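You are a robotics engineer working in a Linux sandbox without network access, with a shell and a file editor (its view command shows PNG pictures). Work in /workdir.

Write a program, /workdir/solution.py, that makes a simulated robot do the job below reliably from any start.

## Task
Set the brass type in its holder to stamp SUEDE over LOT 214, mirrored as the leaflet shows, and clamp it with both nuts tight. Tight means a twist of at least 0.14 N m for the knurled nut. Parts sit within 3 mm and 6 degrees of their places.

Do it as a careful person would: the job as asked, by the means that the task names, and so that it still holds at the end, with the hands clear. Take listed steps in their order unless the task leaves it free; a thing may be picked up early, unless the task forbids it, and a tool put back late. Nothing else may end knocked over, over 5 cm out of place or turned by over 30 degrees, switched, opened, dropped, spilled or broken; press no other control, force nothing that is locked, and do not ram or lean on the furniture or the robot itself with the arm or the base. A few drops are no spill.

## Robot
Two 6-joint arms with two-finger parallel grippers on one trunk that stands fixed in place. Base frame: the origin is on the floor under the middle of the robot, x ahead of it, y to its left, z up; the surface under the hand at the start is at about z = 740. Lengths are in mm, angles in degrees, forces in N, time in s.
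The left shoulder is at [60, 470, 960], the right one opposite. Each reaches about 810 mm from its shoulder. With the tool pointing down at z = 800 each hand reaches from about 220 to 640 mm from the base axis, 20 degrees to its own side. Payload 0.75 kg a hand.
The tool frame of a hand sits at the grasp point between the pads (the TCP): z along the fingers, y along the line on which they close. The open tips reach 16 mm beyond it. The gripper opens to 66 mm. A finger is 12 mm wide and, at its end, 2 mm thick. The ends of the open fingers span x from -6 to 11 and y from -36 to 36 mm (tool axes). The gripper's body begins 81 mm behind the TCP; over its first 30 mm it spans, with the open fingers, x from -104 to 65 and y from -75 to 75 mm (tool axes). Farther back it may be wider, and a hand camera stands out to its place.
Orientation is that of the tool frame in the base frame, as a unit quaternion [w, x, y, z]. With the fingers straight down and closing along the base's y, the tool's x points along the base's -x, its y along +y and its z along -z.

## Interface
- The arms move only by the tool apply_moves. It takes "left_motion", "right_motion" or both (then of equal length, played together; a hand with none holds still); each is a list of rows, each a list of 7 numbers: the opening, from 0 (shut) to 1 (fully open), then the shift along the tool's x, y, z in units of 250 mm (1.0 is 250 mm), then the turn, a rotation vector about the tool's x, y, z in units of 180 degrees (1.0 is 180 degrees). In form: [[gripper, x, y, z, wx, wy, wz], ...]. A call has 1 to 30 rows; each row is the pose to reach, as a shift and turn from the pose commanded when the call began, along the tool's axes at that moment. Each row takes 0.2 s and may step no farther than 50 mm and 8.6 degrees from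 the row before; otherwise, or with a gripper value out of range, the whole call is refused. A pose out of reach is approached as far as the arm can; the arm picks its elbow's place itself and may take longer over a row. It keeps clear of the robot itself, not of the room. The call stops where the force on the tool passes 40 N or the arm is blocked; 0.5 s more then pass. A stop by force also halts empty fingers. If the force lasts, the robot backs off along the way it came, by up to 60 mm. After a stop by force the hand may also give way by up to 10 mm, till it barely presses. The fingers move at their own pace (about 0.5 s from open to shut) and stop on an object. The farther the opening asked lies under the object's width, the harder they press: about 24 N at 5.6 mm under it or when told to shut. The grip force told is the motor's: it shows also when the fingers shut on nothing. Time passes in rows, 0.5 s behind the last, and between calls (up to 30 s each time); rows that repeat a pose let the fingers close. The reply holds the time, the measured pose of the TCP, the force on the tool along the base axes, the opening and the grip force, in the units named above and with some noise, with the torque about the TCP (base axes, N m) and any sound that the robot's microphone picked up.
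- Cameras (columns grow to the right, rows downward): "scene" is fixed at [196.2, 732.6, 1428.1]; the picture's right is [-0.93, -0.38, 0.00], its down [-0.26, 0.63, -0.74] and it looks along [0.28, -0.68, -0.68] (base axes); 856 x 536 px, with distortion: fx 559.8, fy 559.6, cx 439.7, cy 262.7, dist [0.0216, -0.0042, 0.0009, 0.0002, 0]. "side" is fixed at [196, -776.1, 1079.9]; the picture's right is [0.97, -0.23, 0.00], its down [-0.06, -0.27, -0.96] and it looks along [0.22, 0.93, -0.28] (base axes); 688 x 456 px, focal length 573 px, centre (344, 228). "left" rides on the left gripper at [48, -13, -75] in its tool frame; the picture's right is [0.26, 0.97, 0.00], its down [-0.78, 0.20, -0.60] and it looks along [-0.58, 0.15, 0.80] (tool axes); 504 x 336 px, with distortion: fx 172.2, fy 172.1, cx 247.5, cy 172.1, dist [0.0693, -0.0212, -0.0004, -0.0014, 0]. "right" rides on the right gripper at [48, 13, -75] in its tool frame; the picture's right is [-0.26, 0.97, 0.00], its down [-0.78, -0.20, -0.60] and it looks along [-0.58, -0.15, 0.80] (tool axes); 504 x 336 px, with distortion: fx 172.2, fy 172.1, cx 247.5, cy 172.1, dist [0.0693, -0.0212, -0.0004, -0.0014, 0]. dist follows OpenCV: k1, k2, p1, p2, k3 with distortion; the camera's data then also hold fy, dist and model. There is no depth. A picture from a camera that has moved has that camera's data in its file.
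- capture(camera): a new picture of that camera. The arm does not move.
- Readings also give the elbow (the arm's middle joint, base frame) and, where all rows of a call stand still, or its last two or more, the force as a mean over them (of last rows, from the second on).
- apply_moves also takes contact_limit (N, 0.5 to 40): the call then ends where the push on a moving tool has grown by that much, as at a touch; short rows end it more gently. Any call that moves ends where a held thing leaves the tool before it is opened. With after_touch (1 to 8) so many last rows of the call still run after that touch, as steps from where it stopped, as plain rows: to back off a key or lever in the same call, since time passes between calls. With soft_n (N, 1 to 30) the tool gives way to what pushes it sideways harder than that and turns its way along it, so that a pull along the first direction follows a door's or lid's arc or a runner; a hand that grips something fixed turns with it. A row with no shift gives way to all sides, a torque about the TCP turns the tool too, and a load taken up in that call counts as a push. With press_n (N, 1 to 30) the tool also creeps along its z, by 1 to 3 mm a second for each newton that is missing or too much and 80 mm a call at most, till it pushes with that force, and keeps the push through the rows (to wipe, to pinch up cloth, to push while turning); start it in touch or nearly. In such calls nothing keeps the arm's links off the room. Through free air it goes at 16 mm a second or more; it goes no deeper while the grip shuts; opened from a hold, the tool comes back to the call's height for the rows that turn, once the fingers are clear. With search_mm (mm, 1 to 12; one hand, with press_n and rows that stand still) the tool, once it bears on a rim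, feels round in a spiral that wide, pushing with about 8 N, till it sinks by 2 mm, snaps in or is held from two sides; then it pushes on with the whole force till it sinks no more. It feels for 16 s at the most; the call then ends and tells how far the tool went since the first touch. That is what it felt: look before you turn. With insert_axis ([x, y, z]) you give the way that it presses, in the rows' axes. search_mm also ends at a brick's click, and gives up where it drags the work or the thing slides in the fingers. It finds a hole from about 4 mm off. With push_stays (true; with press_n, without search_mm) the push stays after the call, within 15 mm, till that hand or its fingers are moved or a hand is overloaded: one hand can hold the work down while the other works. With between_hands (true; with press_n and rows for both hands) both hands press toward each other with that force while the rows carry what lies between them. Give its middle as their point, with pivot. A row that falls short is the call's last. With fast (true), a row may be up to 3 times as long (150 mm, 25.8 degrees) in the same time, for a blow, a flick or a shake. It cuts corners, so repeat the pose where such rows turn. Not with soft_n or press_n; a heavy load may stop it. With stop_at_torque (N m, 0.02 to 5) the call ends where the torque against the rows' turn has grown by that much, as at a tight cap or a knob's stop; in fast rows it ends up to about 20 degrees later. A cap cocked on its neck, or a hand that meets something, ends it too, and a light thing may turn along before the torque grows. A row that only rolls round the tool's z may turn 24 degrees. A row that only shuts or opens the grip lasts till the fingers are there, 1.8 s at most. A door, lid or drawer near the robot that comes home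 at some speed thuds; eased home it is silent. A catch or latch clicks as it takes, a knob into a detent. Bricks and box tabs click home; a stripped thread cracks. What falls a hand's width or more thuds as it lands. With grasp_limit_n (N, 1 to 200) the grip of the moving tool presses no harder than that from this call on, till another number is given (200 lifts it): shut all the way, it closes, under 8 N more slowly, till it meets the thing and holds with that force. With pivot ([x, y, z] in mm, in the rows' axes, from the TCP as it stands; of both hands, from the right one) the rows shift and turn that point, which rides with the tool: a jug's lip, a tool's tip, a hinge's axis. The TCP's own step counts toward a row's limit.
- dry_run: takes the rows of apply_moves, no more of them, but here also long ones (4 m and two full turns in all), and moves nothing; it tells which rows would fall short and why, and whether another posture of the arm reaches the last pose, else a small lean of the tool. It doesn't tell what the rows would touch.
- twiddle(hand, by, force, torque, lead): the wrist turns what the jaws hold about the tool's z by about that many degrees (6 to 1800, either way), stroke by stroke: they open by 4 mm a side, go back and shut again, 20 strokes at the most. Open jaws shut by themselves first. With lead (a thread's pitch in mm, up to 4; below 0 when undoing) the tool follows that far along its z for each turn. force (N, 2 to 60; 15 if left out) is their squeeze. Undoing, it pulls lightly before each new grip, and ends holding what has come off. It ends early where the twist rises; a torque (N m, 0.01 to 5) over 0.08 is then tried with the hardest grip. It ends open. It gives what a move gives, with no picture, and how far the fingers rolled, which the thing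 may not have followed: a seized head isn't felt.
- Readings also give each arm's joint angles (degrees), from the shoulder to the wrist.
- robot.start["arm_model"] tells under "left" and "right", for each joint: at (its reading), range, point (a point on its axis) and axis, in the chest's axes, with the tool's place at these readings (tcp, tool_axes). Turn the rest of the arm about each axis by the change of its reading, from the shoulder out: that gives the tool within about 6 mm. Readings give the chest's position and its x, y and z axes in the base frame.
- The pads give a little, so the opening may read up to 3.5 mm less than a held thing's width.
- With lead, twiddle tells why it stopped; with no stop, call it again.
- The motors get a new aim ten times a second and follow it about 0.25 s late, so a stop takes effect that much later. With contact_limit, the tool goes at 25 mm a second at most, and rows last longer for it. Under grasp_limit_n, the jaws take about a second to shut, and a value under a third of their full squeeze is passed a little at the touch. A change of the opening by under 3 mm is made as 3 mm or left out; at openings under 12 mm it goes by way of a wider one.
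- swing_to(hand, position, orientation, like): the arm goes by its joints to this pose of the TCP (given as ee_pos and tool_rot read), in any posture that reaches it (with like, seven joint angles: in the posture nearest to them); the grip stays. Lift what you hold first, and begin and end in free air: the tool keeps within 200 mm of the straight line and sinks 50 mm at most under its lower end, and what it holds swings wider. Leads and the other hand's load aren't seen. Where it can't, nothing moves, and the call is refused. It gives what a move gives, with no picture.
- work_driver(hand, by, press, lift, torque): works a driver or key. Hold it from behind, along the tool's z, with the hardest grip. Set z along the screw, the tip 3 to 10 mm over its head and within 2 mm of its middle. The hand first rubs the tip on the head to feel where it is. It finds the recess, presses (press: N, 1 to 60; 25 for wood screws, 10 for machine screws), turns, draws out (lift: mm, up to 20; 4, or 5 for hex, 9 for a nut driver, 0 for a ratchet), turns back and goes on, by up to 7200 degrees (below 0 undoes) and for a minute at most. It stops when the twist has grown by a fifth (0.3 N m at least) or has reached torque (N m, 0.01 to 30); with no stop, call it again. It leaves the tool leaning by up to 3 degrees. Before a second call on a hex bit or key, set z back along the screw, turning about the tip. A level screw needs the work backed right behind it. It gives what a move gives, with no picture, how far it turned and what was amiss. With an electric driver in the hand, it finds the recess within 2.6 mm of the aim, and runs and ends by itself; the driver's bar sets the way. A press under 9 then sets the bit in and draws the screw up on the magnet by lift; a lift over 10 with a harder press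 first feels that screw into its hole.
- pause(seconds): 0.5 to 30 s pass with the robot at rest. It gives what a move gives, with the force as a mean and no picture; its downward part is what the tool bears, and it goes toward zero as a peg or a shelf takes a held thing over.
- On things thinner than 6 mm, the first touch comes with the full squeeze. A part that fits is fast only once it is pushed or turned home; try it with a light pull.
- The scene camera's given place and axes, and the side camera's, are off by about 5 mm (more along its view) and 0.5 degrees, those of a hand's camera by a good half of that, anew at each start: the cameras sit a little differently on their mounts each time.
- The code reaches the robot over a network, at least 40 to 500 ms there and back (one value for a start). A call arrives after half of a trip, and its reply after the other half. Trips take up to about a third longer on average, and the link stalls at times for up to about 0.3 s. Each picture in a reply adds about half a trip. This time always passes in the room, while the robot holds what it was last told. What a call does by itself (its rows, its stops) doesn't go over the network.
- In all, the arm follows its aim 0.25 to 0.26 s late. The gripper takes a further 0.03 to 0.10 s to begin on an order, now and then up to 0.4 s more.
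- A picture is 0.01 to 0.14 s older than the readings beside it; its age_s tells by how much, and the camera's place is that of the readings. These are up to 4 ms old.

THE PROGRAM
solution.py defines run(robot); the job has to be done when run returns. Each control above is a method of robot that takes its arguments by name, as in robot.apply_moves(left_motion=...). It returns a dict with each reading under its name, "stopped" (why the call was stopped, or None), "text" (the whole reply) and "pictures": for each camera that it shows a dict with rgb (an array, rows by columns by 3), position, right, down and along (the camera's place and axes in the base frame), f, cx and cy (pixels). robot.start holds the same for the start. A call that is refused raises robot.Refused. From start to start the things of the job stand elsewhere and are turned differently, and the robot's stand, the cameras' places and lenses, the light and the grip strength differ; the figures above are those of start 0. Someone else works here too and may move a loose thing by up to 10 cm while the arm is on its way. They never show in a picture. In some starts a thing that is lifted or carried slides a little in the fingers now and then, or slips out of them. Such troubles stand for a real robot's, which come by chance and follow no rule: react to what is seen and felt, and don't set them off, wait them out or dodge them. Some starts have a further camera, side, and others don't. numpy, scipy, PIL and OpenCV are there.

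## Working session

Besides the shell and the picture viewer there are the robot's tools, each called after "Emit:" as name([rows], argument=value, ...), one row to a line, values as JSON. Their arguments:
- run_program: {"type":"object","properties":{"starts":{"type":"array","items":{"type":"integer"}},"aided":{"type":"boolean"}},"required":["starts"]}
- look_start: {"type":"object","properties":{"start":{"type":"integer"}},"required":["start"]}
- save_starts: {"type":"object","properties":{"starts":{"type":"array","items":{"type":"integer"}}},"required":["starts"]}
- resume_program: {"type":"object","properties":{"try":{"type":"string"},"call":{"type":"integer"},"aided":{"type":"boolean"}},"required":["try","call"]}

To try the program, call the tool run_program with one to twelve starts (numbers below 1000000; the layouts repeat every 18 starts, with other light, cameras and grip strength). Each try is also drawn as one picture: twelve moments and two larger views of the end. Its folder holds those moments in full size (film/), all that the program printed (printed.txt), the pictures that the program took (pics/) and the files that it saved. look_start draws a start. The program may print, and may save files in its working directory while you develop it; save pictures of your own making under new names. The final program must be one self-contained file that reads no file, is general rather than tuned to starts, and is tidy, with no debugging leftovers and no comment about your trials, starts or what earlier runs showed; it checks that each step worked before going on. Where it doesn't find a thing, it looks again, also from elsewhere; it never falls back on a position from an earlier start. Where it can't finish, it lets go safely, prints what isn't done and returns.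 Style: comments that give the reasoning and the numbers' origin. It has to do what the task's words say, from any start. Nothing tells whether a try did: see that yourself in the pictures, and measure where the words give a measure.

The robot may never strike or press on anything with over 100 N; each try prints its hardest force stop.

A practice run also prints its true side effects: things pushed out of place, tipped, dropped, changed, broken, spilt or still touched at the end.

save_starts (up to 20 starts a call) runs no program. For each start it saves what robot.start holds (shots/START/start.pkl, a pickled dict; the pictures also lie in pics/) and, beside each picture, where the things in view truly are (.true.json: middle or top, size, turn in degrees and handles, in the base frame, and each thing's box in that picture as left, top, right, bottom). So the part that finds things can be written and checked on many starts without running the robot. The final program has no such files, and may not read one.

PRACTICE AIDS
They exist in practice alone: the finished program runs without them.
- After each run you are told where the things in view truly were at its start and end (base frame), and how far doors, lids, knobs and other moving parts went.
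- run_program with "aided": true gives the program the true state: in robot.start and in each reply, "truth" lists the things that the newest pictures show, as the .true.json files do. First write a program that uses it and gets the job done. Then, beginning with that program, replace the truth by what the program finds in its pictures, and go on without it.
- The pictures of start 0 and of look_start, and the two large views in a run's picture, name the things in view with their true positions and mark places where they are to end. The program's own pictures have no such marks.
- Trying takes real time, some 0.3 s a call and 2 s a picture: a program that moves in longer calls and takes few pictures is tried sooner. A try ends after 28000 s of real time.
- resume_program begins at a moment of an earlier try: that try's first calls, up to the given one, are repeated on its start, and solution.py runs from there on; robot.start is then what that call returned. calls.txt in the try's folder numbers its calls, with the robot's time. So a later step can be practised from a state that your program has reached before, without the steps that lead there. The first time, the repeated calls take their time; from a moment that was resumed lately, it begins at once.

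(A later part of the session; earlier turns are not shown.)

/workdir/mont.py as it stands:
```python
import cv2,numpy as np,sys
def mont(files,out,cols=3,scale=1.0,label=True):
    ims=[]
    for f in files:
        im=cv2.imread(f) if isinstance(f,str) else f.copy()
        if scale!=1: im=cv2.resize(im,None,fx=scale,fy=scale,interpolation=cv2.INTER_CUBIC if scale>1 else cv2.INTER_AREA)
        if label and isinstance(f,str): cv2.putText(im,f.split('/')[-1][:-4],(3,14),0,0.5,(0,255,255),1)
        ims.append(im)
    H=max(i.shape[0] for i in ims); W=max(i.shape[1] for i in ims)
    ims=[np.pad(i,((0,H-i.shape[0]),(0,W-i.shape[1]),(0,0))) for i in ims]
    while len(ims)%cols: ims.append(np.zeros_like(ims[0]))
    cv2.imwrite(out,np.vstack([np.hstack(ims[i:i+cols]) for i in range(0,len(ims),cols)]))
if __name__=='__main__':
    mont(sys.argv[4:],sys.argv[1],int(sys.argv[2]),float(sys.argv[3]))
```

View /workdir/runs/062_start148/film.png

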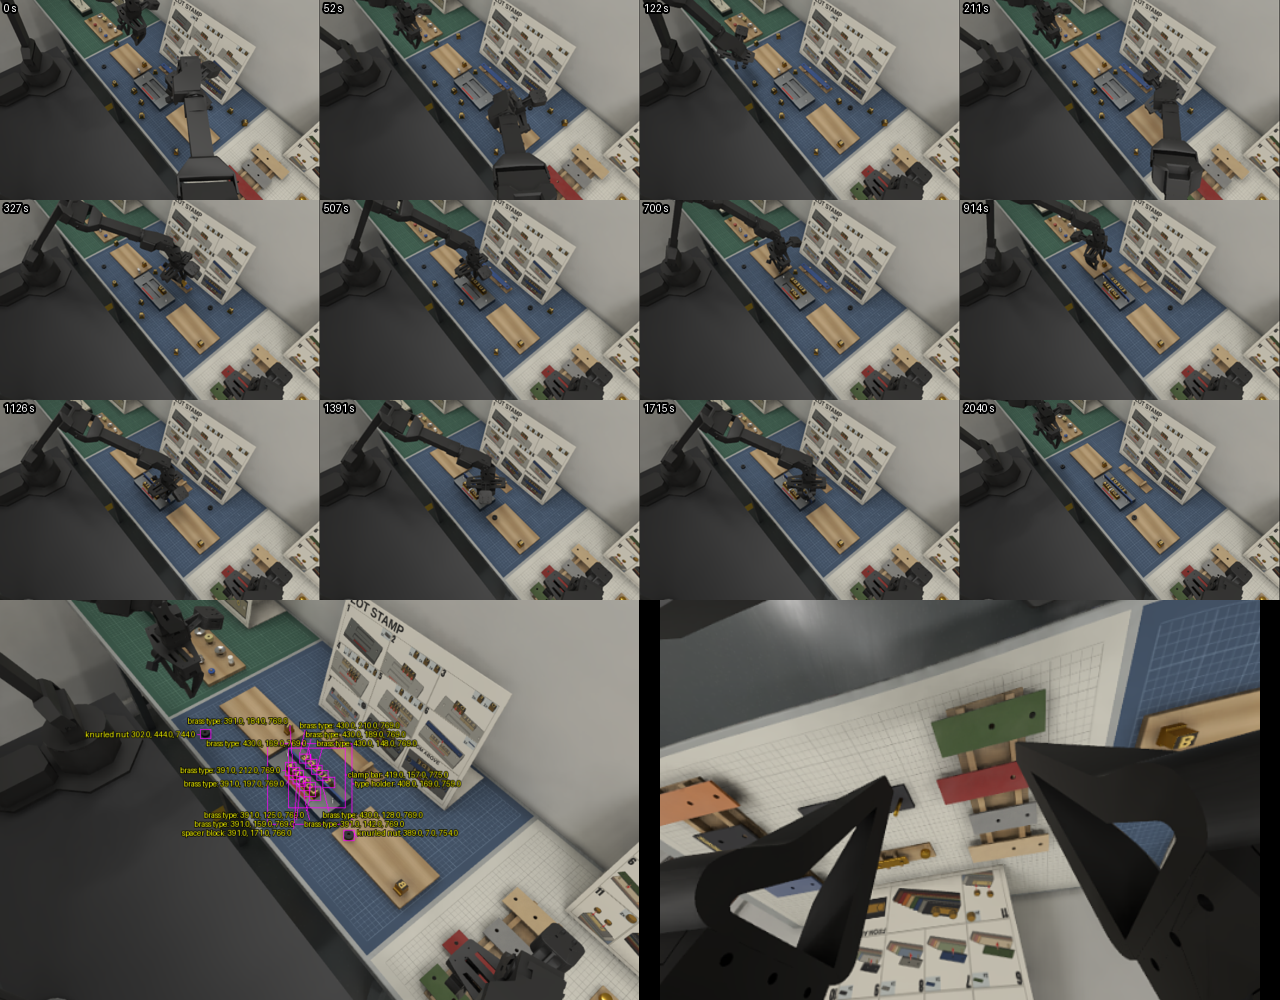

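```bash
cd /workdir && ls runs/062_start148 && wc -l runs/062_start148/calls.txt && grep -n "swing_to" runs/062_start148/calls.txt | cut -c1-120 && sed -n 1,5p runs/062_start148/calls.txt | cut -c1-300; cat lib.py
```

```text
calls.txt
film
film.png
pics
printed.txt
solution.py
880 runs/062_start148/calls.txt
1:1 0.9 s swing_to
2:2 2.0 s swing_to
262:262 607.0 s swing_to
421:421 936.0 s swing_to
437:437 965.9 s swing_to
455:455 1007.8 s swing_to
518:518 1153.3 s swing_to
524:524 1168.4 s swing_to
581:581 1303.3 s swing_to
587:587 1317.8 s swing_to
626:626 1404.8 s swing_to
632:632 1420.3 s swing_to
673:673 1516.7 s swing_to
680:680 1534.9 s swing_to
719:719 1623.1 s swing_to
725:725 1638.0 s swing_to
769:769 1750.3 s swing_to
776:776 1768.6 s swing_to
821:821 1885.7 s swing_to
828:828 1904.7 s swing_to
871:871 2011.3 s swing_to
878:878 2028.2 s swing_to
1 0.9 s swing_to
2 2.0 s swing_to
3 5.2 s apply_moves
4 7.7 s apply_moves
5 7.9 s capture
import glob,pickle,sys,json,time
for f in sorted(glob.glob('/workdir/src/[0-9]*.py')): exec(compile(open(f).read(),f,'exec'))
from mont import mont
say=print; truth_miss=lambda *a:''; checkpoint=lambda *a:0
np.set_printoptions(precision=2,suppress=True,linewidth=170)
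def load(run,a=0,b=1e9):
    f=sorted(glob.glob(f'/workdir/runs/{run}/log.pkl'))[-1]; d=pickle.load(open(f,'rb')); V=[]
    caps=[i for i,l in enumerate(d['log']) if l[0]=='capture']
    files=sorted(glob.glob(f[:-7]+'pics/*.png'),key=lambda s:int(s.split('/')[-1].split('_')[0])); files=dict(zip(caps[::-1],files[::-1]))
    for m in d['views']:
        if not a<=m['call']<=b: continue
        p=d['log'][m['call']][2]['pictures'][m['arm']]
        v=View(p if 'rgb' in p else dict(p,rgb=cv2.imread(files[m['call']])[...,::-1]),m['gains']); v.__dict__.update(m); v.tool=v.T@inv(v.cam); V.append(v.without(finger_solids(v.tool,v.gap)))
    return d,V
def bgr(a): return np.ascontiguousarray(np.clip(a,0,255).astype(np.uint8)[...,::-1])
def rect(v,T,x0,x1,y0,y1,s,img=None):
    """plane z=0 of frame T, x to the right, y up"""
    xs,ys=np.arange(x0,x1,s)+s/2,np.arange(y1,y0,-s)-s/2
    P=np.stack([*np.meshgrid(xs,ys),np.zeros((len(ys),len(xs)))],-1)
    return cv2.remap(v.rgb if img is None else img,v.pixels(apply(T,P)).astype(np.float32),None,cv2.INTER_CUBIC)
def gridded(im,x0,x1,y0,y1,s,step=10,gam=1.0,lines=False):
    im=bgr(255*(np.clip(im,0,255)/255)**gam)
    for x in range(int(np.ceil(x0/step))*step,int(x1),step):
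        u=int((x-x0)/s); cv2.line(im,(u,0),(u,im.shape[0] if lines else 14),(0,200,255) if x==0 else (0,200,0),1); cv2.putText(im,str(x),(u+1,10),0,.33,(0,0,255))
    for y in range(int(np.ceil(y0/step))*step,int(y1),step):
        u=int((y1-y)/s); cv2.line(im,(0,u),(im.shape[1] if lines else 14,u),(0,200,255) if y==0 else (0,200,0),1); cv2.putText(im,str(y),(0,u-1),0,.33,(0,0,255))
    return im
def stack(vs,T,x0,x1,y0,y1,s,pw=2):
    acc=0;W=0
    xs,ys=np.arange(x0,x1,s)+s/2,np.arange(y1,y0,-s)-s/2
    P=apply(T,np.stack([*np.meshgrid(xs,ys),np.zeros((len(ys),len(xs)))],-1))
    for v in vs:
        uv=v.pixels(P).astype(np.float32); d=v.eye-P; r=norm(d,axis=-1)
        w=v.sees(uv)*(np.maximum(d@T[:3,2],0)/r**2*100)**pw
        acc=acc+w[...,None]*cv2.remap(v.rgb,uv,None,cv2.INTER_CUBIC); W=W+w
    return (acc/(W[...,None]+1e-9)).astype(np.float32)
def facing(v,c,half=24,n=160):
    """virtual upright camera aimed at c"""
    d=unit(c-v.eye); r=unit(np.cross(d,Z)); u=np.cross(r,d)
    return rect(v,pose(c,np.array([r,u,-d]).T),-half,half,-half,half,2*half/n)
def overlay(v,shape,T,half=22,n=220,gam=.7,c=None):
    c=T[:3,3] if c is None else c
    d=unit(c-v.eye); r=unit(np.cross(d,Z)); u=np.cross(r,d); F=pose(c,np.array([r,u,-d]).T)
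    im=bgr(255*(np.clip(rect(v,F,-half,half,-half,half,2*half/n),0,255)/255)**gam)
    if shape is None: return im
    m=shape.marks[~shape.hides(shape.marks[:,:3],apply(inv(T),v.eye))]
    P=apply(inv(F)@T,m[:,:3]); e=apply(inv(F),v.eye); P=P[:,:2]*e[2]/(e[2]-P[:,2:])
    for x,y in P:
        i,j=int((half-y)*n/2/half),int((x+half)*n/2/half)
        if 0<=i<n and 0<=j<n: im[i,j]=(0,0,255) if n<200 else (0,255,0)
    return im
def groups(run):
    d,V=load(run); G={}
    for v in V:
        if v.tag: G.setdefault(tuple(v.tag[1]),[]).append(v)
    out=[]
    for t in d['dump']['truth']:
        c=np.array(t['centre'])+d['dump']['off']
        vs=[v for k in G for v in G[k] if v.tag[0]==t['name'] and norm(np.array(k)-c)<(3 if t['size'][0]<100 else 100)]
        out.append((t,c,vs))
    return out,V
def thing_of(t):
    if t is None: return None
    if t['name'] in SHAPES: return Thing(t['name'],t['T'],score=t['score'])
    parts=[Prism(*p) for p in t['parts']]
    return Thing(t['name'],t['T'],Shape(parts,[p.edges(5) if t['name']=='type' else p.edges(200) for p in parts]),t['score'])
def bench_of(d,key='state',robot=None):
    s=d['dump'][key]
    class R: start=d['log'][0][2] if 'arm_model' in d['log'][0][2] and len(d['log'][0][2].get('pictures',()))>1 else pickle.load(open('/workdir/shots/0/start.pkl','rb'))
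    b=Job(robot or R)
    for a,f,si in zip(b.arms,s['fits'],s['sight']): a.fit=f.copy(); a.sightings=list(si)
    L=b.layout=Layout.__new__(Layout); L.__dict__.update(s['layout']); L.fixtures=[thing_of(t) for t in L.fixtures]
    L.leaflet=L.fixtures[0]; L.boards=[t for t in L.fixtures if t.name=='board']
    b.holder,b.rest=(thing_of(s[k]) for k in ('holder','rest'))
    b.loose=[thing_of(t) for t in s['loose']]; b.fitted=[thing_of(t) for t in s['fitted']]
    return b
def raw_views(run,a=0,b=1e9):
    """views of a run without log: nominal camera poses"""
    V=[]; gains={}
    for f in sorted(glob.glob(f'/workdir/runs/{run}/pics/*.json'),key=lambda s:int(s.split('/')[-1].split('_')[0])):
        n,cam=f.split('/')[-1][:-5].split('_'); n=int(n)
        if cam not in('left','right') or not(n==0 or a<=n<=b): continue
        p=json.load(open(f)); p['rgb']=cv2.imread(f[:-4]+'png')[...,::-1]
        gains.setdefault(cam,white_balance(p['rgb'])); v=View(p,gains[cam]); v.n=n; v.cam_name=cam
        if a<=n<=b: V.append(v)
    return V
```

```bash
cd /workdir && cat mont.py; sed -n 365,475p runs/062_start148/calls.txt | awk '{printf "%s:%s:%s ", $1,$2,substr($4,1,3)}'; echo; ls runs/062_start148/pics | sort -n | grep png | awk -F_ '$1>=120' | tr '\n' ' ' | cut -c1-1500
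```

```text
import cv2,numpy as np,sys
def mont(files,out,cols=3,scale=1.0,label=True):
    ims=[]
    for f in files:
        im=cv2.imread(f) if isinstance(f,str) else f.copy()
        if scale!=1: im=cv2.resize(im,None,fx=scale,fy=scale,interpolation=cv2.INTER_CUBIC if scale>1 else cv2.INTER_AREA)
        if label and isinstance(f,str): cv2.putText(im,f.split('/')[-1][:-4],(3,14),0,0.5,(0,255,255),1)
        ims.append(im)
    H=max(i.shape[0] for i in ims); W=max(i.shape[1] for i in ims)
    ims=[np.pad(i,((0,H-i.shape[0]),(0,W-i.shape[1]),(0,0))) for i in ims]
    while len(ims)%cols: ims.append(np.zeros_like(ims[0]))
    cv2.imwrite(out,np.vstack([np.hstack(ims[i:i+cols]) for i in range(0,len(ims),cols)]))
if __name__=='__main__':
    mont(sys.argv[4:],sys.argv[1],int(sys.argv[2]),float(sys.argv[3]))
365:815.3:cap 366:818.7:app 367:823.8:app 368:824.1:cap 369:827.0:app 370:827.3:cap 371:829.9:app 372:832.2:app 373:834.5:app 374:836.5:app 375:838.0:app 376:839.6:app 377:841.1:app 378:841.4:cap 379:844.2:app 380:844.4:cap 381:849.5:app 382:849.8:cap 383:855.9:app 384:856.1:cap 385:858.9:app 386:859.1:cap 387:863.1:app 388:863.3:cap 389:868.1:app 390:868.3:cap 391:873.2:app 392:873.5:cap 393:881.0:app 394:883.0:app 395:883.2:cap 396:886.5:app 397:888.9:app 398:890.6:app 399:890.9:cap 400:892.8:app 401:895.4:app 402:895.6:cap 403:898.1:app 404:898.4:cap 405:903.3:app 406:908.1:app 407:909.6:app 408:911.4:app 409:913.9:app 410:914.2:cap 411:916.5:app 412:916.8:cap 413:920.1:app 414:920.4:cap 415:923.3:app 416:923.6:cap 417:931.4:app 418:932.9:app 419:933.1:cap 420:935.0:app 421:936.0:swi 422:938.6:app 423:938.8:cap 424:943.0:app 425:943.2:cap 426:946.6:app 427:947.0:cap 428:951.4:app 429:951.6:cap 430:955.9:app 431:956.2:cap 432:959.2:app 433:959.5:cap 434:962.6:app 435:962.9:cap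 436:964.9:app 437:965.9:swi 438:969.0:app 439:969.2:cap 440:973.7:app 441:973.9:cap 442:980.3:app 443:980.5:cap 444:985.8:app 445:986.1:cap 446:991.2:app 447:991.5:cap 448:994.4:app 449:994.7:cap 450:998.8:app 451:999.1:cap 452:1004.9:app 453:1005.1:cap 454:1006.9:app 455:1007.8:swi 456:1010.4:app 457:1010.7:cap 458:1014.4:app 459:1014.8:cap 460:1020.4:app 461:1020.6:cap 462:1025.9:app 463:1026.1:cap 464:1029.3:app 465:1029.5:cap 466:1032.7:app 467:1033.0:cap 468:1037.7:app 469:1038.0:cap 470:1047.0:app 471:1052.2:app 472:1052.4:cap 473:1055.6:app 474:1057.9:app 475:1059.7:app 
122_left.png 126_left.png 128_left.png 135_left.png 137_left.png 141_left.png 145_left.png 147_left.png 155_left.png 159_left.png 163_left.png 169_left.png 171_left.png 178_left.png 180_left.png 186_left.png 191_left.png 194_left.png 201_left.png 204_left.png 208_left.png 211_left.png 213_left.png 224_left.png 234_left.png 244_left.png 257_left.png 259_left.png 263_left.png 266_left.png 269_left.png 275_left.png 277_left.png 281_left.png 285_left.png 287_left.png 293_left.png 296_right.png 307_right.png 309_right.png 311_right.png 313_right.png 318_right.png 322_right.png 327_right.png 331_left.png 335_left.png 338_left.png 340_left.png 347_left.png 349_left.png 356_left.png 359_left.png 361_left.png 369_left.png 373_left.png 377_left.png 380_left.png 382_left.png 389_left.png 391_left.png 396_left.png 399_left.png 401_left.png 407_left.png 409_left.png 413_left.png 417_left.png 419_left.png 427_left.png 429_left.png 431_left.png 433_left.png 435_left.png 437_left.png 440_left.png 442_left.png 445_left.png 449_left.png 452_left.png 454_left.png 461_left.png 463_left.png 465_left.png 467_left.png 470_left.png 474_left.png 476_left.png 478_left.png 480_left.png 482_left.png 484_left.png 487_left.png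 491_left.png 493_left.png 495_left.png 497_left.png 499_left.png 501_left.png 503_left.png 505_left.png 509_left.png 512_left.png 514_left.png 516_left.png 518_left.png 520_left.png 522_left.png 525_left.png 529_left.png 533_left.png 535_left.png 571_left.png 581_left.png 583_left.p
```

```bash
cd /workdir && cat > pc.py <<'E'
# usage: pc.py RUN a b [cols scale]: montage of the pictures of calls a..b of a run without log
import sys,glob
from mont import mont
import cv2
def files_of(run):
    caps=[int(l.split()[0]) for l in open(f'/workdir/runs/{run}/calls.txt') if 'capture' in l]
    files=sorted(glob.glob(f'/workdir/runs/{run}/pics/*.png'),key=lambda s:int(s.split('/')[-1].split('_')[0]))
    return dict(zip(caps[::-1],files[::-1]))
if __name__=='__main__':
    run,a,b=sys.argv[1],int(sys.argv[2]),int(sys.argv[3]); F=files_of(run); ims=[]
    for c in sorted(F):
        if a<=c<=b:
            im=cv2.imread(F[c]); im=(255*(im/255)**0.7).astype('uint8'); cv2.putText(im,f'{c} {F[c].split("/")[-1]}',(3,14),0,0.5,(0,255,255),1); ims.append(im)
    mont(ims,'/workdir/tmp.png',int(sys.argv[4]) if len(sys.argv)>4 else 3,float(sys.argv[5]) if len(sys.argv)>5 else 1)
E
python3 pc.py 062_start148 365 392 3 1
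```

```text
(no output)
```

View /workdir/tmp.png

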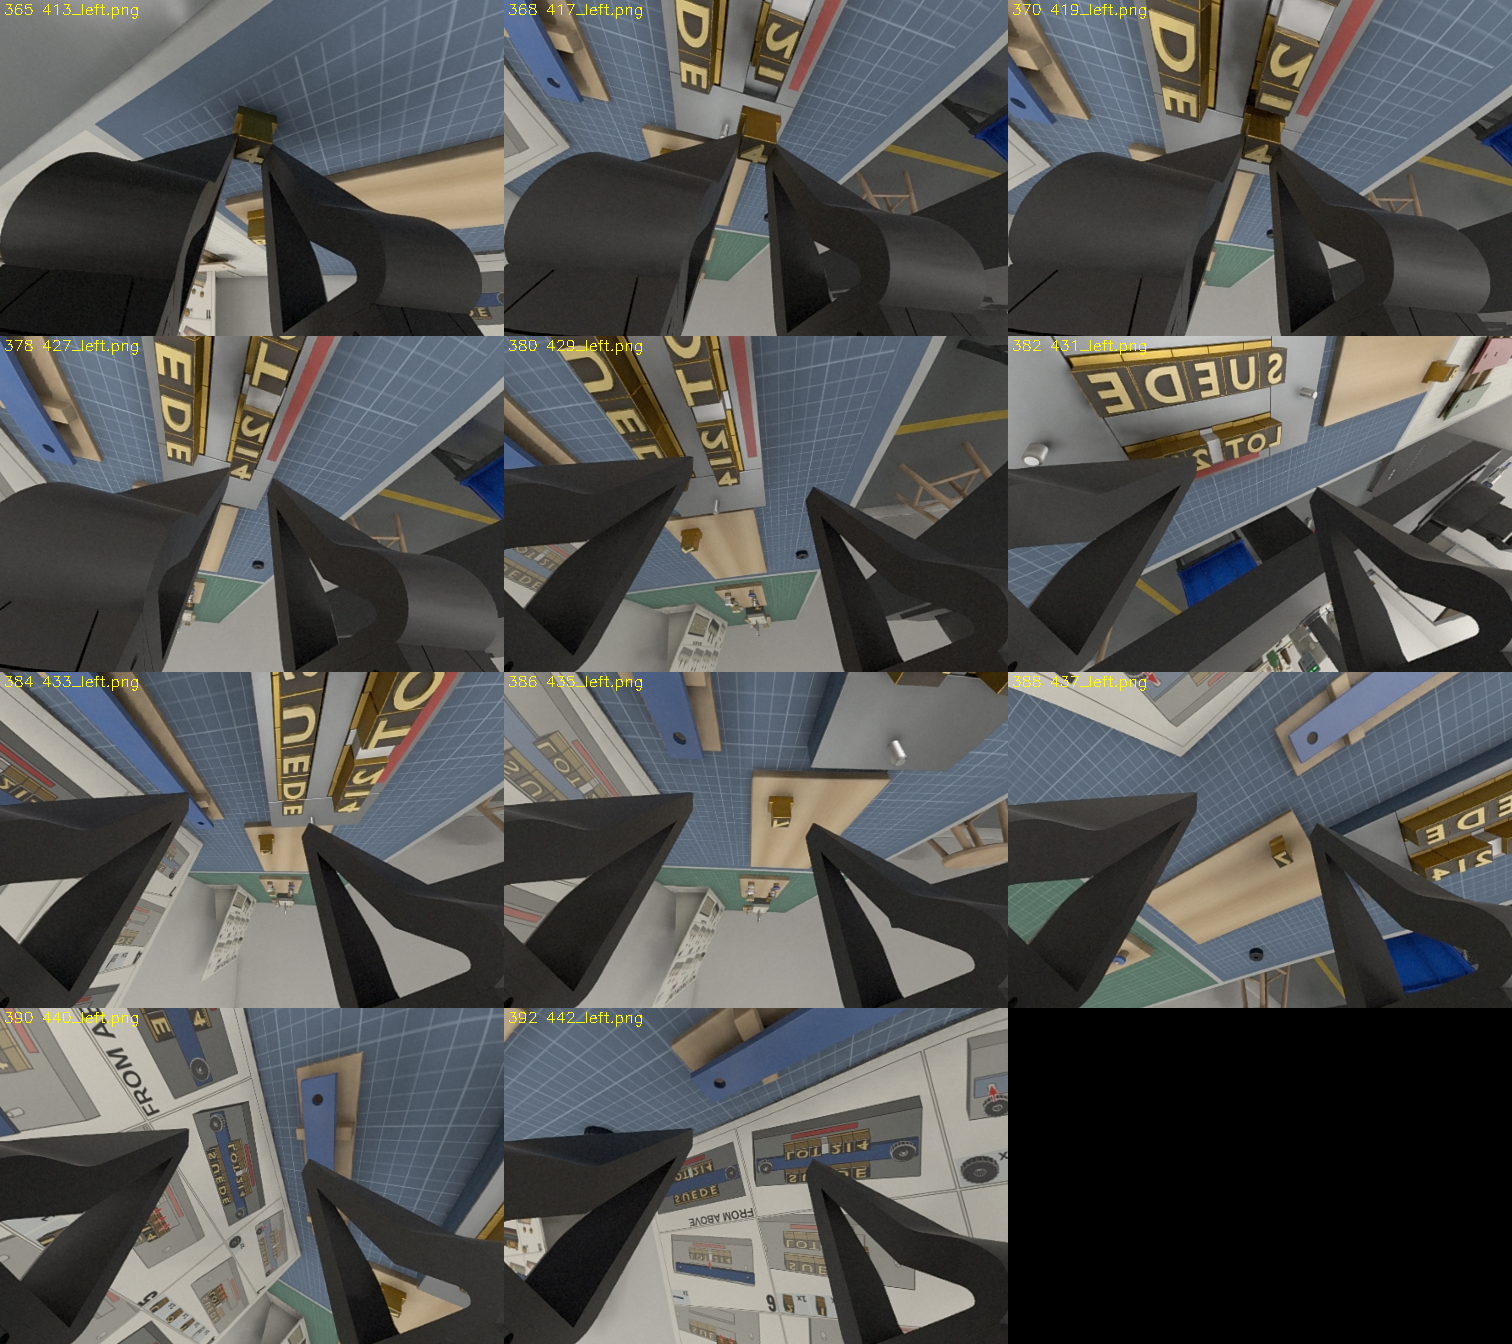

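```bash
cd /workdir && python3 pc.py 062_start148 393 435 3 1
```

```text
(no output)
```

View /workdir/tmp.png

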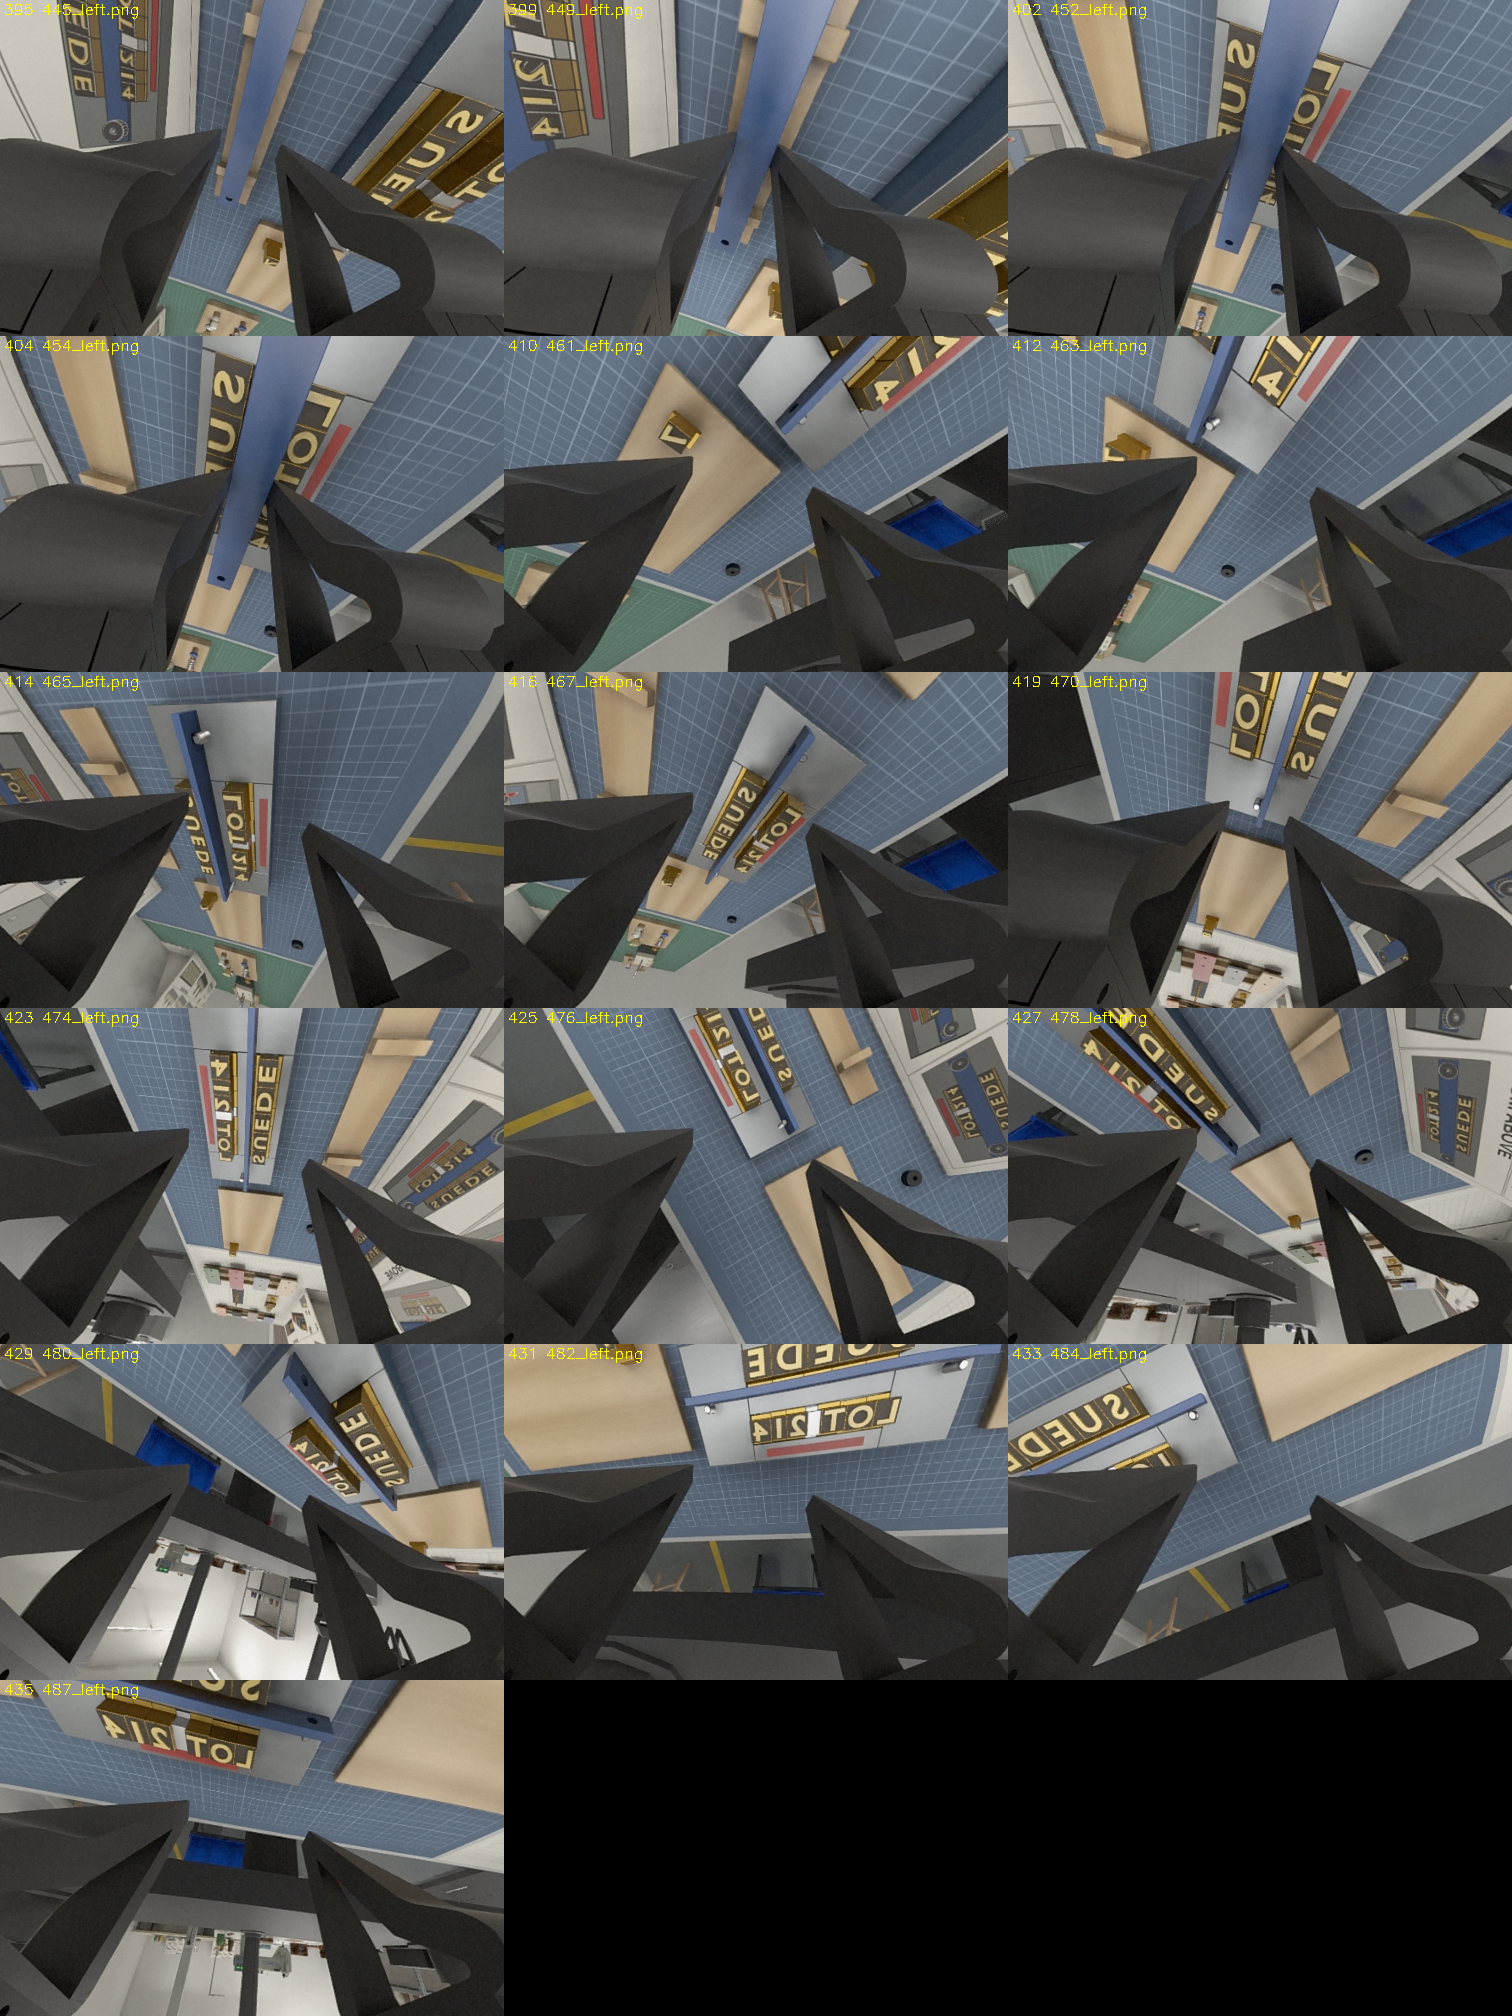

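```bash
cd /workdir && cat > solution.py <<'E'
def run(robot):
    s=robot.start
    print({k:v for k,v in s.items() if k.startswith('left') or k in('time_s','stopped')}); print(s['text'][-400:])
    for cam in ('left','scene'):
        r=robot.capture(camera=cam)
    for t in r.get('truth',[]):
        if t['name'] in('clamp bar','type holder'): print(t)
E
cat src/40_shapes.py | sed -n 95,190p
```

```text
}
GLYPHS = {name: [np.array([p.split(",") for p in loop.split()], float) / 10
                 for loop in outlines.split("/")] for name, (_, outlines) in SORTS.items()}
WIDTH = {"spacer": 9, **{name: width for name, (width, _) in SORTS.items()}}

# All further sizes were measured in pictures located on the grid.
BODY, FOOT, FOOT_HEIGHT, FACE = 16.0, 22.0, 7.8, 12.7       # FACE: glyph over a type's middle
NUT, NUT_HEIGHT = 22.0, 9.0
BAR_WIDTH, BAR_HEIGHT, STUD_X, STUD_HEIGHT = 20.6, 5.0, 82.0, 14.0
HOLDER_TOP, POCKET_END, POCKET_DEPTH, ROW_Y = MAT_Z + 23.7, 51.7, 8.0, 19.3
BOARD_TOP, BAR_ON_REST = MAT_Z + 10, MAT_Z + 18.3


def piece_shape(width, bottom, top, glyph=()):
    """A body on a wider foot, x along the row. Bevels make it look 0.2 mm smaller all round."""
    x, body, foot, step = width / 2 - 0.2, BODY / 2 - 0.2, FOOT / 2 - 0.2, bottom + FOOT_HEIGHT
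    parts = [box(-x, x, -foot, foot, bottom, step), box(-x, x, -body, body, step, top)]
    marks = np.vstack([part.edges(1.8) for part in parts])
    marks = marks[(abs(marks[:, 2] - step) > 0.01) | (abs(marks[:, 1]) > body - 0.01)]
    return Shape(parts, [marks] + [outline_marks(loop, FACE, 0.9) for loop in glyph])


def nut_shape():
    disc = Prism(circle(NUT - 0.4), -NUT_HEIGHT / 2, NUT_HEIGHT / 2)
    return Shape([disc], [disc.edges(1.8)] + [outline_marks(circle(6.2), z, 1) for z in (disc.z0, disc.z1)])


def bar_shape():
    bar = box(-95, 95, -BAR_WIDTH / 2, BAR_WIDTH / 2, -BAR_HEIGHT / 2, BAR_HEIGHT / 2)
    return Shape([bar], [bar.edges(4)] + [outline_marks(circle(7, x), bar.z1, 1) for x in (-STUD_X, STUD_X)])


def rest_shape():
    """The bar's wooden rest, about the bar's middle: a base and two cross-pieces."""
    parts = [box(-104, 104, -20, 20, -18.3, -14)] + [box(x - 6, x + 6, -20, 20, -18.3, -2.5) for x in (-55, 55)]
    return Shape(parts, [parts[0].edges(50)])


def holder_shape():
    """Origin on top, between the studs; the red stripe lies toward -y."""
    block = box(-98, 98, -45.7, 39.5, MAT_Z - HOLDER_TOP, 0)
    studs = [Prism(circle(5.6, x, corners=12), 0, STUD_HEIGHT) for x in (-STUD_X, STUD_X)]
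    marks = [outline_marks(block.outline, 0, 4), outline_marks(rectangle(-40, 40, -42.7, -35.7), 0.3, 1.5)]
    marks += [outline_marks(rectangle(-POCKET_END, POCKET_END, y - 11.75, y + 11.75), 0, 4)
              for y in (-ROW_Y, ROW_Y)]
    return Shape([block] + studs, marks + [outline_marks(stud.outline, stud.z1, 2) for stud in studs])


SHAPES = {name: piece_shape(WIDTH[name], -13, 10.6, GLYPHS[name]) for name in SORTS}
SHAPES.update(spacer=piece_shape(9, -10, 9.8), nut=nut_shape(), bar=bar_shape(), rest=rest_shape(),
              holder=holder_shape())
BLANKS = {width: piece_shape(width, -13, 10.6) for width in (12, 15, 17, 19, 22)}


class Thing:
    """A shape at a pose. A type whose glyph has not been read yet is named "type"."""

    def __init__(self, name, T, shape=None, score=1.0):
        self.name, self.T, self.shape, self.score = name, T, shape or SHAPES[name], score
        self.kind = "type" if name in SORTS else name

    @property
    def at(self):
        return self.T[:3, 3]

    @property
    def corners(self):
        return apply(self.T, self.shape.corners)

    @property
    def solids(self):
        return [apply(self.T, part.corners) for part in self.shape.parts]

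    def moved(self, by):
        return Thing(self.name, by @ self.T, self.shape, self.score)

    def distance(self, points):
        return self.shape.distance(apply(inv(self.T), points))

    def hides(self, points, eye):
        return self.shape.hides(apply(inv(self.T), points), apply(inv(self.T), eye))

    def beside(self, xy):
        """How far points lie outside its outline from above; negative inside."""
        outline = Prism(cv2.convexHull(np.float32(self.corners[:, :2]))[:, 0].astype(float), 0, 1)
        return (xy @ outline.normals[:-2, :2].T - outline.offsets[:-2]).max(-1)
```

Emit:
resume_program(try="runs/062_start148", call=406, aided=true)

```text
start 148: the program ran to its end; ended at 909 s after 2 calls; force stops 0; side effects: ls bar is still touched; picture: runs/063_start148/film.png
truly, at the start (base frame, mm): type holder middle [407.0, 170.0, 759.0], turned -90.0 degrees; brass type middle [602.0, -190.0, 753.0], turned -39.0 degrees; brass type middle [336.0, 226.0, 753.0], turned -170.0 degrees; brass type middle [527.0, 4.0, 753.0], turned -16.0 degrees; brass type middle [557.0, 503.0, 753.0], turned 151.0 degrees; brass type middle [290.0, 101.0, 753.0], turned 56.0 degrees; brass type middle [326.0, 156.0, 753.0], turned 22.0 degrees; brass type middle [291.0, 314.0, 753.0], turned 85.0 degrees; brass type middle [598.0, -115.0, 753.0], turned -171.0 degrees; spacer block middle [418.0, 302.0, 760.0], turned 172.0 degrees; brass type middle [436.0, 530.0, 753.0], turned -72.0 degrees; brass type middle [478.0, 253.0, 753.0], turned 52.0 degrees; brass type middle [301.0, -110.0, 753.0], turned 136.0 degrees; clamp bar middle [533.0, 173.0, 758.0], turned -89.0 degrees; knurled nut middle [307.0, 440.0, 744.0],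 turned -79.0 degrees; knurled nut middle [545.0, -48.0, 744.0], turned -25.0 degrees
truly, at the end (base frame, mm): type holder middle [407.0, 170.0, 759.0], turned -90.0 degrees; brass type middle [430.0, 128.0, 769.0], turned -90.0 degrees; brass type middle [430.0, 149.0, 769.0], turned -90.0 degrees; brass type middle [430.0, 169.0, 769.0], turned -90.0 degrees; brass type middle [430.0, 190.0, 769.0], turned -90.0 degrees; brass type middle [430.0, 211.0, 769.0], turned -90.0 degrees; brass type middle [391.0, 126.0, 769.0], turned -90.0 degrees; brass type middle [390.0, 142.0, 769.0], turned 90.0 degrees; brass type middle [391.0, 159.0, 769.0], turned -90.0 degrees; spacer block middle [390.0, 172.0, 766.0], turned -90.0 degrees; brass type middle [391.0, 184.0, 769.0], turned -90.0 degrees; brass type middle [391.0, 198.0, 769.0], turned 90.0 degrees; brass type middle [391.0, 212.0, 769.0], turned -90.0 degrees; clamp bar middle [410.0, 170.0, 789.0], turned -90.0 degrees; knurled nut middle [307.0, 440.0, 744.0], turned -79.0 degrees; knurled nut middle [545.0, -48.0, 744.0], turned -25.0 degrees
{'stopped': None, 'time_s': 908.1, 'left_ee_pos': [406.8, 168.9, 800.4], 'left_tool_rot': [-0.054, 0.739, -0.669, 0.064], 'left_wrist_force': [-3.9, 4.3, 0.9], 'left_mean force': [-4.92, 5.62, 1.33], 'left_moment': [-0.07, 0.0, 0.03], 'left_finger_gap': 21.1, 'left_grip_force': 23.1, 'left_joint angles': [43.7, 30.3, 0.0, 99.3, -9.2, 43.6, 145.7], 'left_elbow': [206.9, 330.2, 1188.9], "left joints allow a turn about the tool's z of": [320.0, -30.0]}
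ce: [-0.7, 0.2, -0.3]
right_mean force: [0.05, -0.01, -0.05]
right_moment: [-0.02, 0.0, -0.03]
right_finger_gap: 65.9
right_grip_force: 0.0
right_joint angles: [18.8, -16.7, 0.0, 133.2, 0.5, 63.2, 20.1]
right_elbow: [33.0, -479.0, 1263.8]
left joints allow a turn about the tool's z of: [320.0, -30.0]
chest position: [-0.1, 0.0, 960.1]
chest axes: [[1.0, 0.0, 0.0], [0.0, 1.0, 0.0], [0.0, 0.0, 1.0]]
{'name': 'type holder', 'centre': [407.0, 170.0, 759.0], 'size': [196.0, 86.0, 38.0], 'yaw': -90.0, 'tilt': 0, 'foot_top_z': [740.0, 778.0]}
{'name': 'clamp bar', 'centre': [410.0, 170.0, 789.0], 'size': [190.0, 21.0, 5.0], 'yaw': -90.0, 'tilt': 1, 'foot_top_z': [786.0, 793.0]}
```

Emit:
resume_program(try="runs/062_start148", call=407, aided=true)

```text
start 148: the program ran to its end; ended at 910 s after 2 calls; force stops 0; side effects: none; picture: runs/064_start148/film.png
truly, at the start (base frame, mm): type holder middle [407.0, 170.0, 759.0], turned -90.0 degrees; brass type middle [602.0, -190.0, 753.0], turned -39.0 degrees; brass type middle [336.0, 226.0, 753.0], turned -170.0 degrees; brass type middle [527.0, 4.0, 753.0], turned -16.0 degrees; brass type middle [557.0, 503.0, 753.0], turned 151.0 degrees; brass type middle [290.0, 101.0, 753.0], turned 56.0 degrees; brass type middle [326.0, 156.0, 753.0], turned 22.0 degrees; brass type middle [291.0, 314.0, 753.0], turned 85.0 degrees; brass type middle [598.0, -115.0, 753.0], turned -171.0 degrees; spacer block middle [418.0, 302.0, 760.0], turned 172.0 degrees; brass type middle [436.0, 530.0, 753.0], turned -72.0 degrees; brass type middle [478.0, 253.0, 753.0], turned 52.0 degrees; brass type middle [301.0, -110.0, 753.0], turned 136.0 degrees; clamp bar middle [533.0, 173.0, 758.0],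 turned -89.0 degrees; knurled nut middle [307.0, 440.0, 744.0], turned -79.0 degrees; knurled nut middle [545.0, -48.0, 744.0], turned -25.0 degrees
truly, at the end (base frame, mm): type holder middle [407.0, 170.0, 759.0], turned -90.0 degrees; brass type middle [430.0, 128.0, 769.0], turned -90.0 degrees; brass type middle [430.0, 149.0, 769.0], turned -90.0 degrees; brass type middle [430.0, 169.0, 769.0], turned -90.0 degrees; brass type middle [430.0, 190.0, 769.0], turned -90.0 degrees; brass type middle [430.0, 211.0, 769.0], turned -90.0 degrees; brass type middle [391.0, 126.0, 769.0], turned -90.0 degrees; brass type middle [390.0, 142.0, 769.0], turned 90.0 degrees; brass type middle [391.0, 159.0, 769.0], turned -90.0 degrees; spacer block middle [390.0, 172.0, 766.0], turned -90.0 degrees; brass type middle [391.0, 184.0, 769.0], turned -90.0 degrees; brass type middle [391.0, 198.0, 769.0], turned 90.0 degrees; brass type middle [391.0, 212.0, 769.0], turned -90.0 degrees; clamp bar middle [416.0, 170.0, 775.0], turned -90.0 degrees; knurled nut middle [307.0, 440.0, 744.0], turned -79.0 degrees; knurled nut middle [545.0, -48.0, 744.0], turned -25.0 degrees
{'stopped': None, 'time_s': 909.6, 'left_ee_pos': [407.2, 168.6, 801.3], 'left_tool_rot': [-0.054, 0.737, -0.671, 0.062], 'left_wrist_force': [-4.3, 4.4, 3.0], 'left_mean force': [-5.73, 6.1, 2.67], 'left_moment': [0.18, 0.21, 0.07], 'left_finger_gap': 28.9, 'left_grip_force': 0.0, 'left_joint angles': [43.7, 30.3, 0.0, 99.0, -9.2, 44.0, 145.3], 'left_elbow': [206.9, 330.2, 1188.9], "left joints allow a turn about the tool's z of": [320.0, -30.0]}
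ce: [-0.7, 0.2, -0.3]
right_mean force: [0.06, -0.03, -0.05]
right_moment: [-0.02, 0.0, -0.03]
right_finger_gap: 65.9
right_grip_force: 0.0
right_joint angles: [18.8, -16.7, 0.0, 133.2, 0.5, 63.2, 20.1]
right_elbow: [33.0, -479.0, 1263.8]
left joints allow a turn about the tool's z of: [320.0, -30.0]
chest position: [-0.1, 0.0, 960.1]
chest axes: [[1.0, 0.0, 0.0], [0.0, 1.0, 0.0], [0.0, 0.0, 1.0]]
{'name': 'type holder', 'centre': [407.0, 170.0, 759.0], 'size': [196.0, 86.0, 38.0], 'yaw': -90.0, 'tilt': 0, 'foot_top_z': [740.0, 778.0]}
{'name': 'clamp bar', 'centre': [416.0, 170.0, 775.0], 'size': [190.0, 21.0, 5.0], 'yaw': -90.0, 'tilt': 90, 'foot_top_z': [764.0, 785.0]}
```

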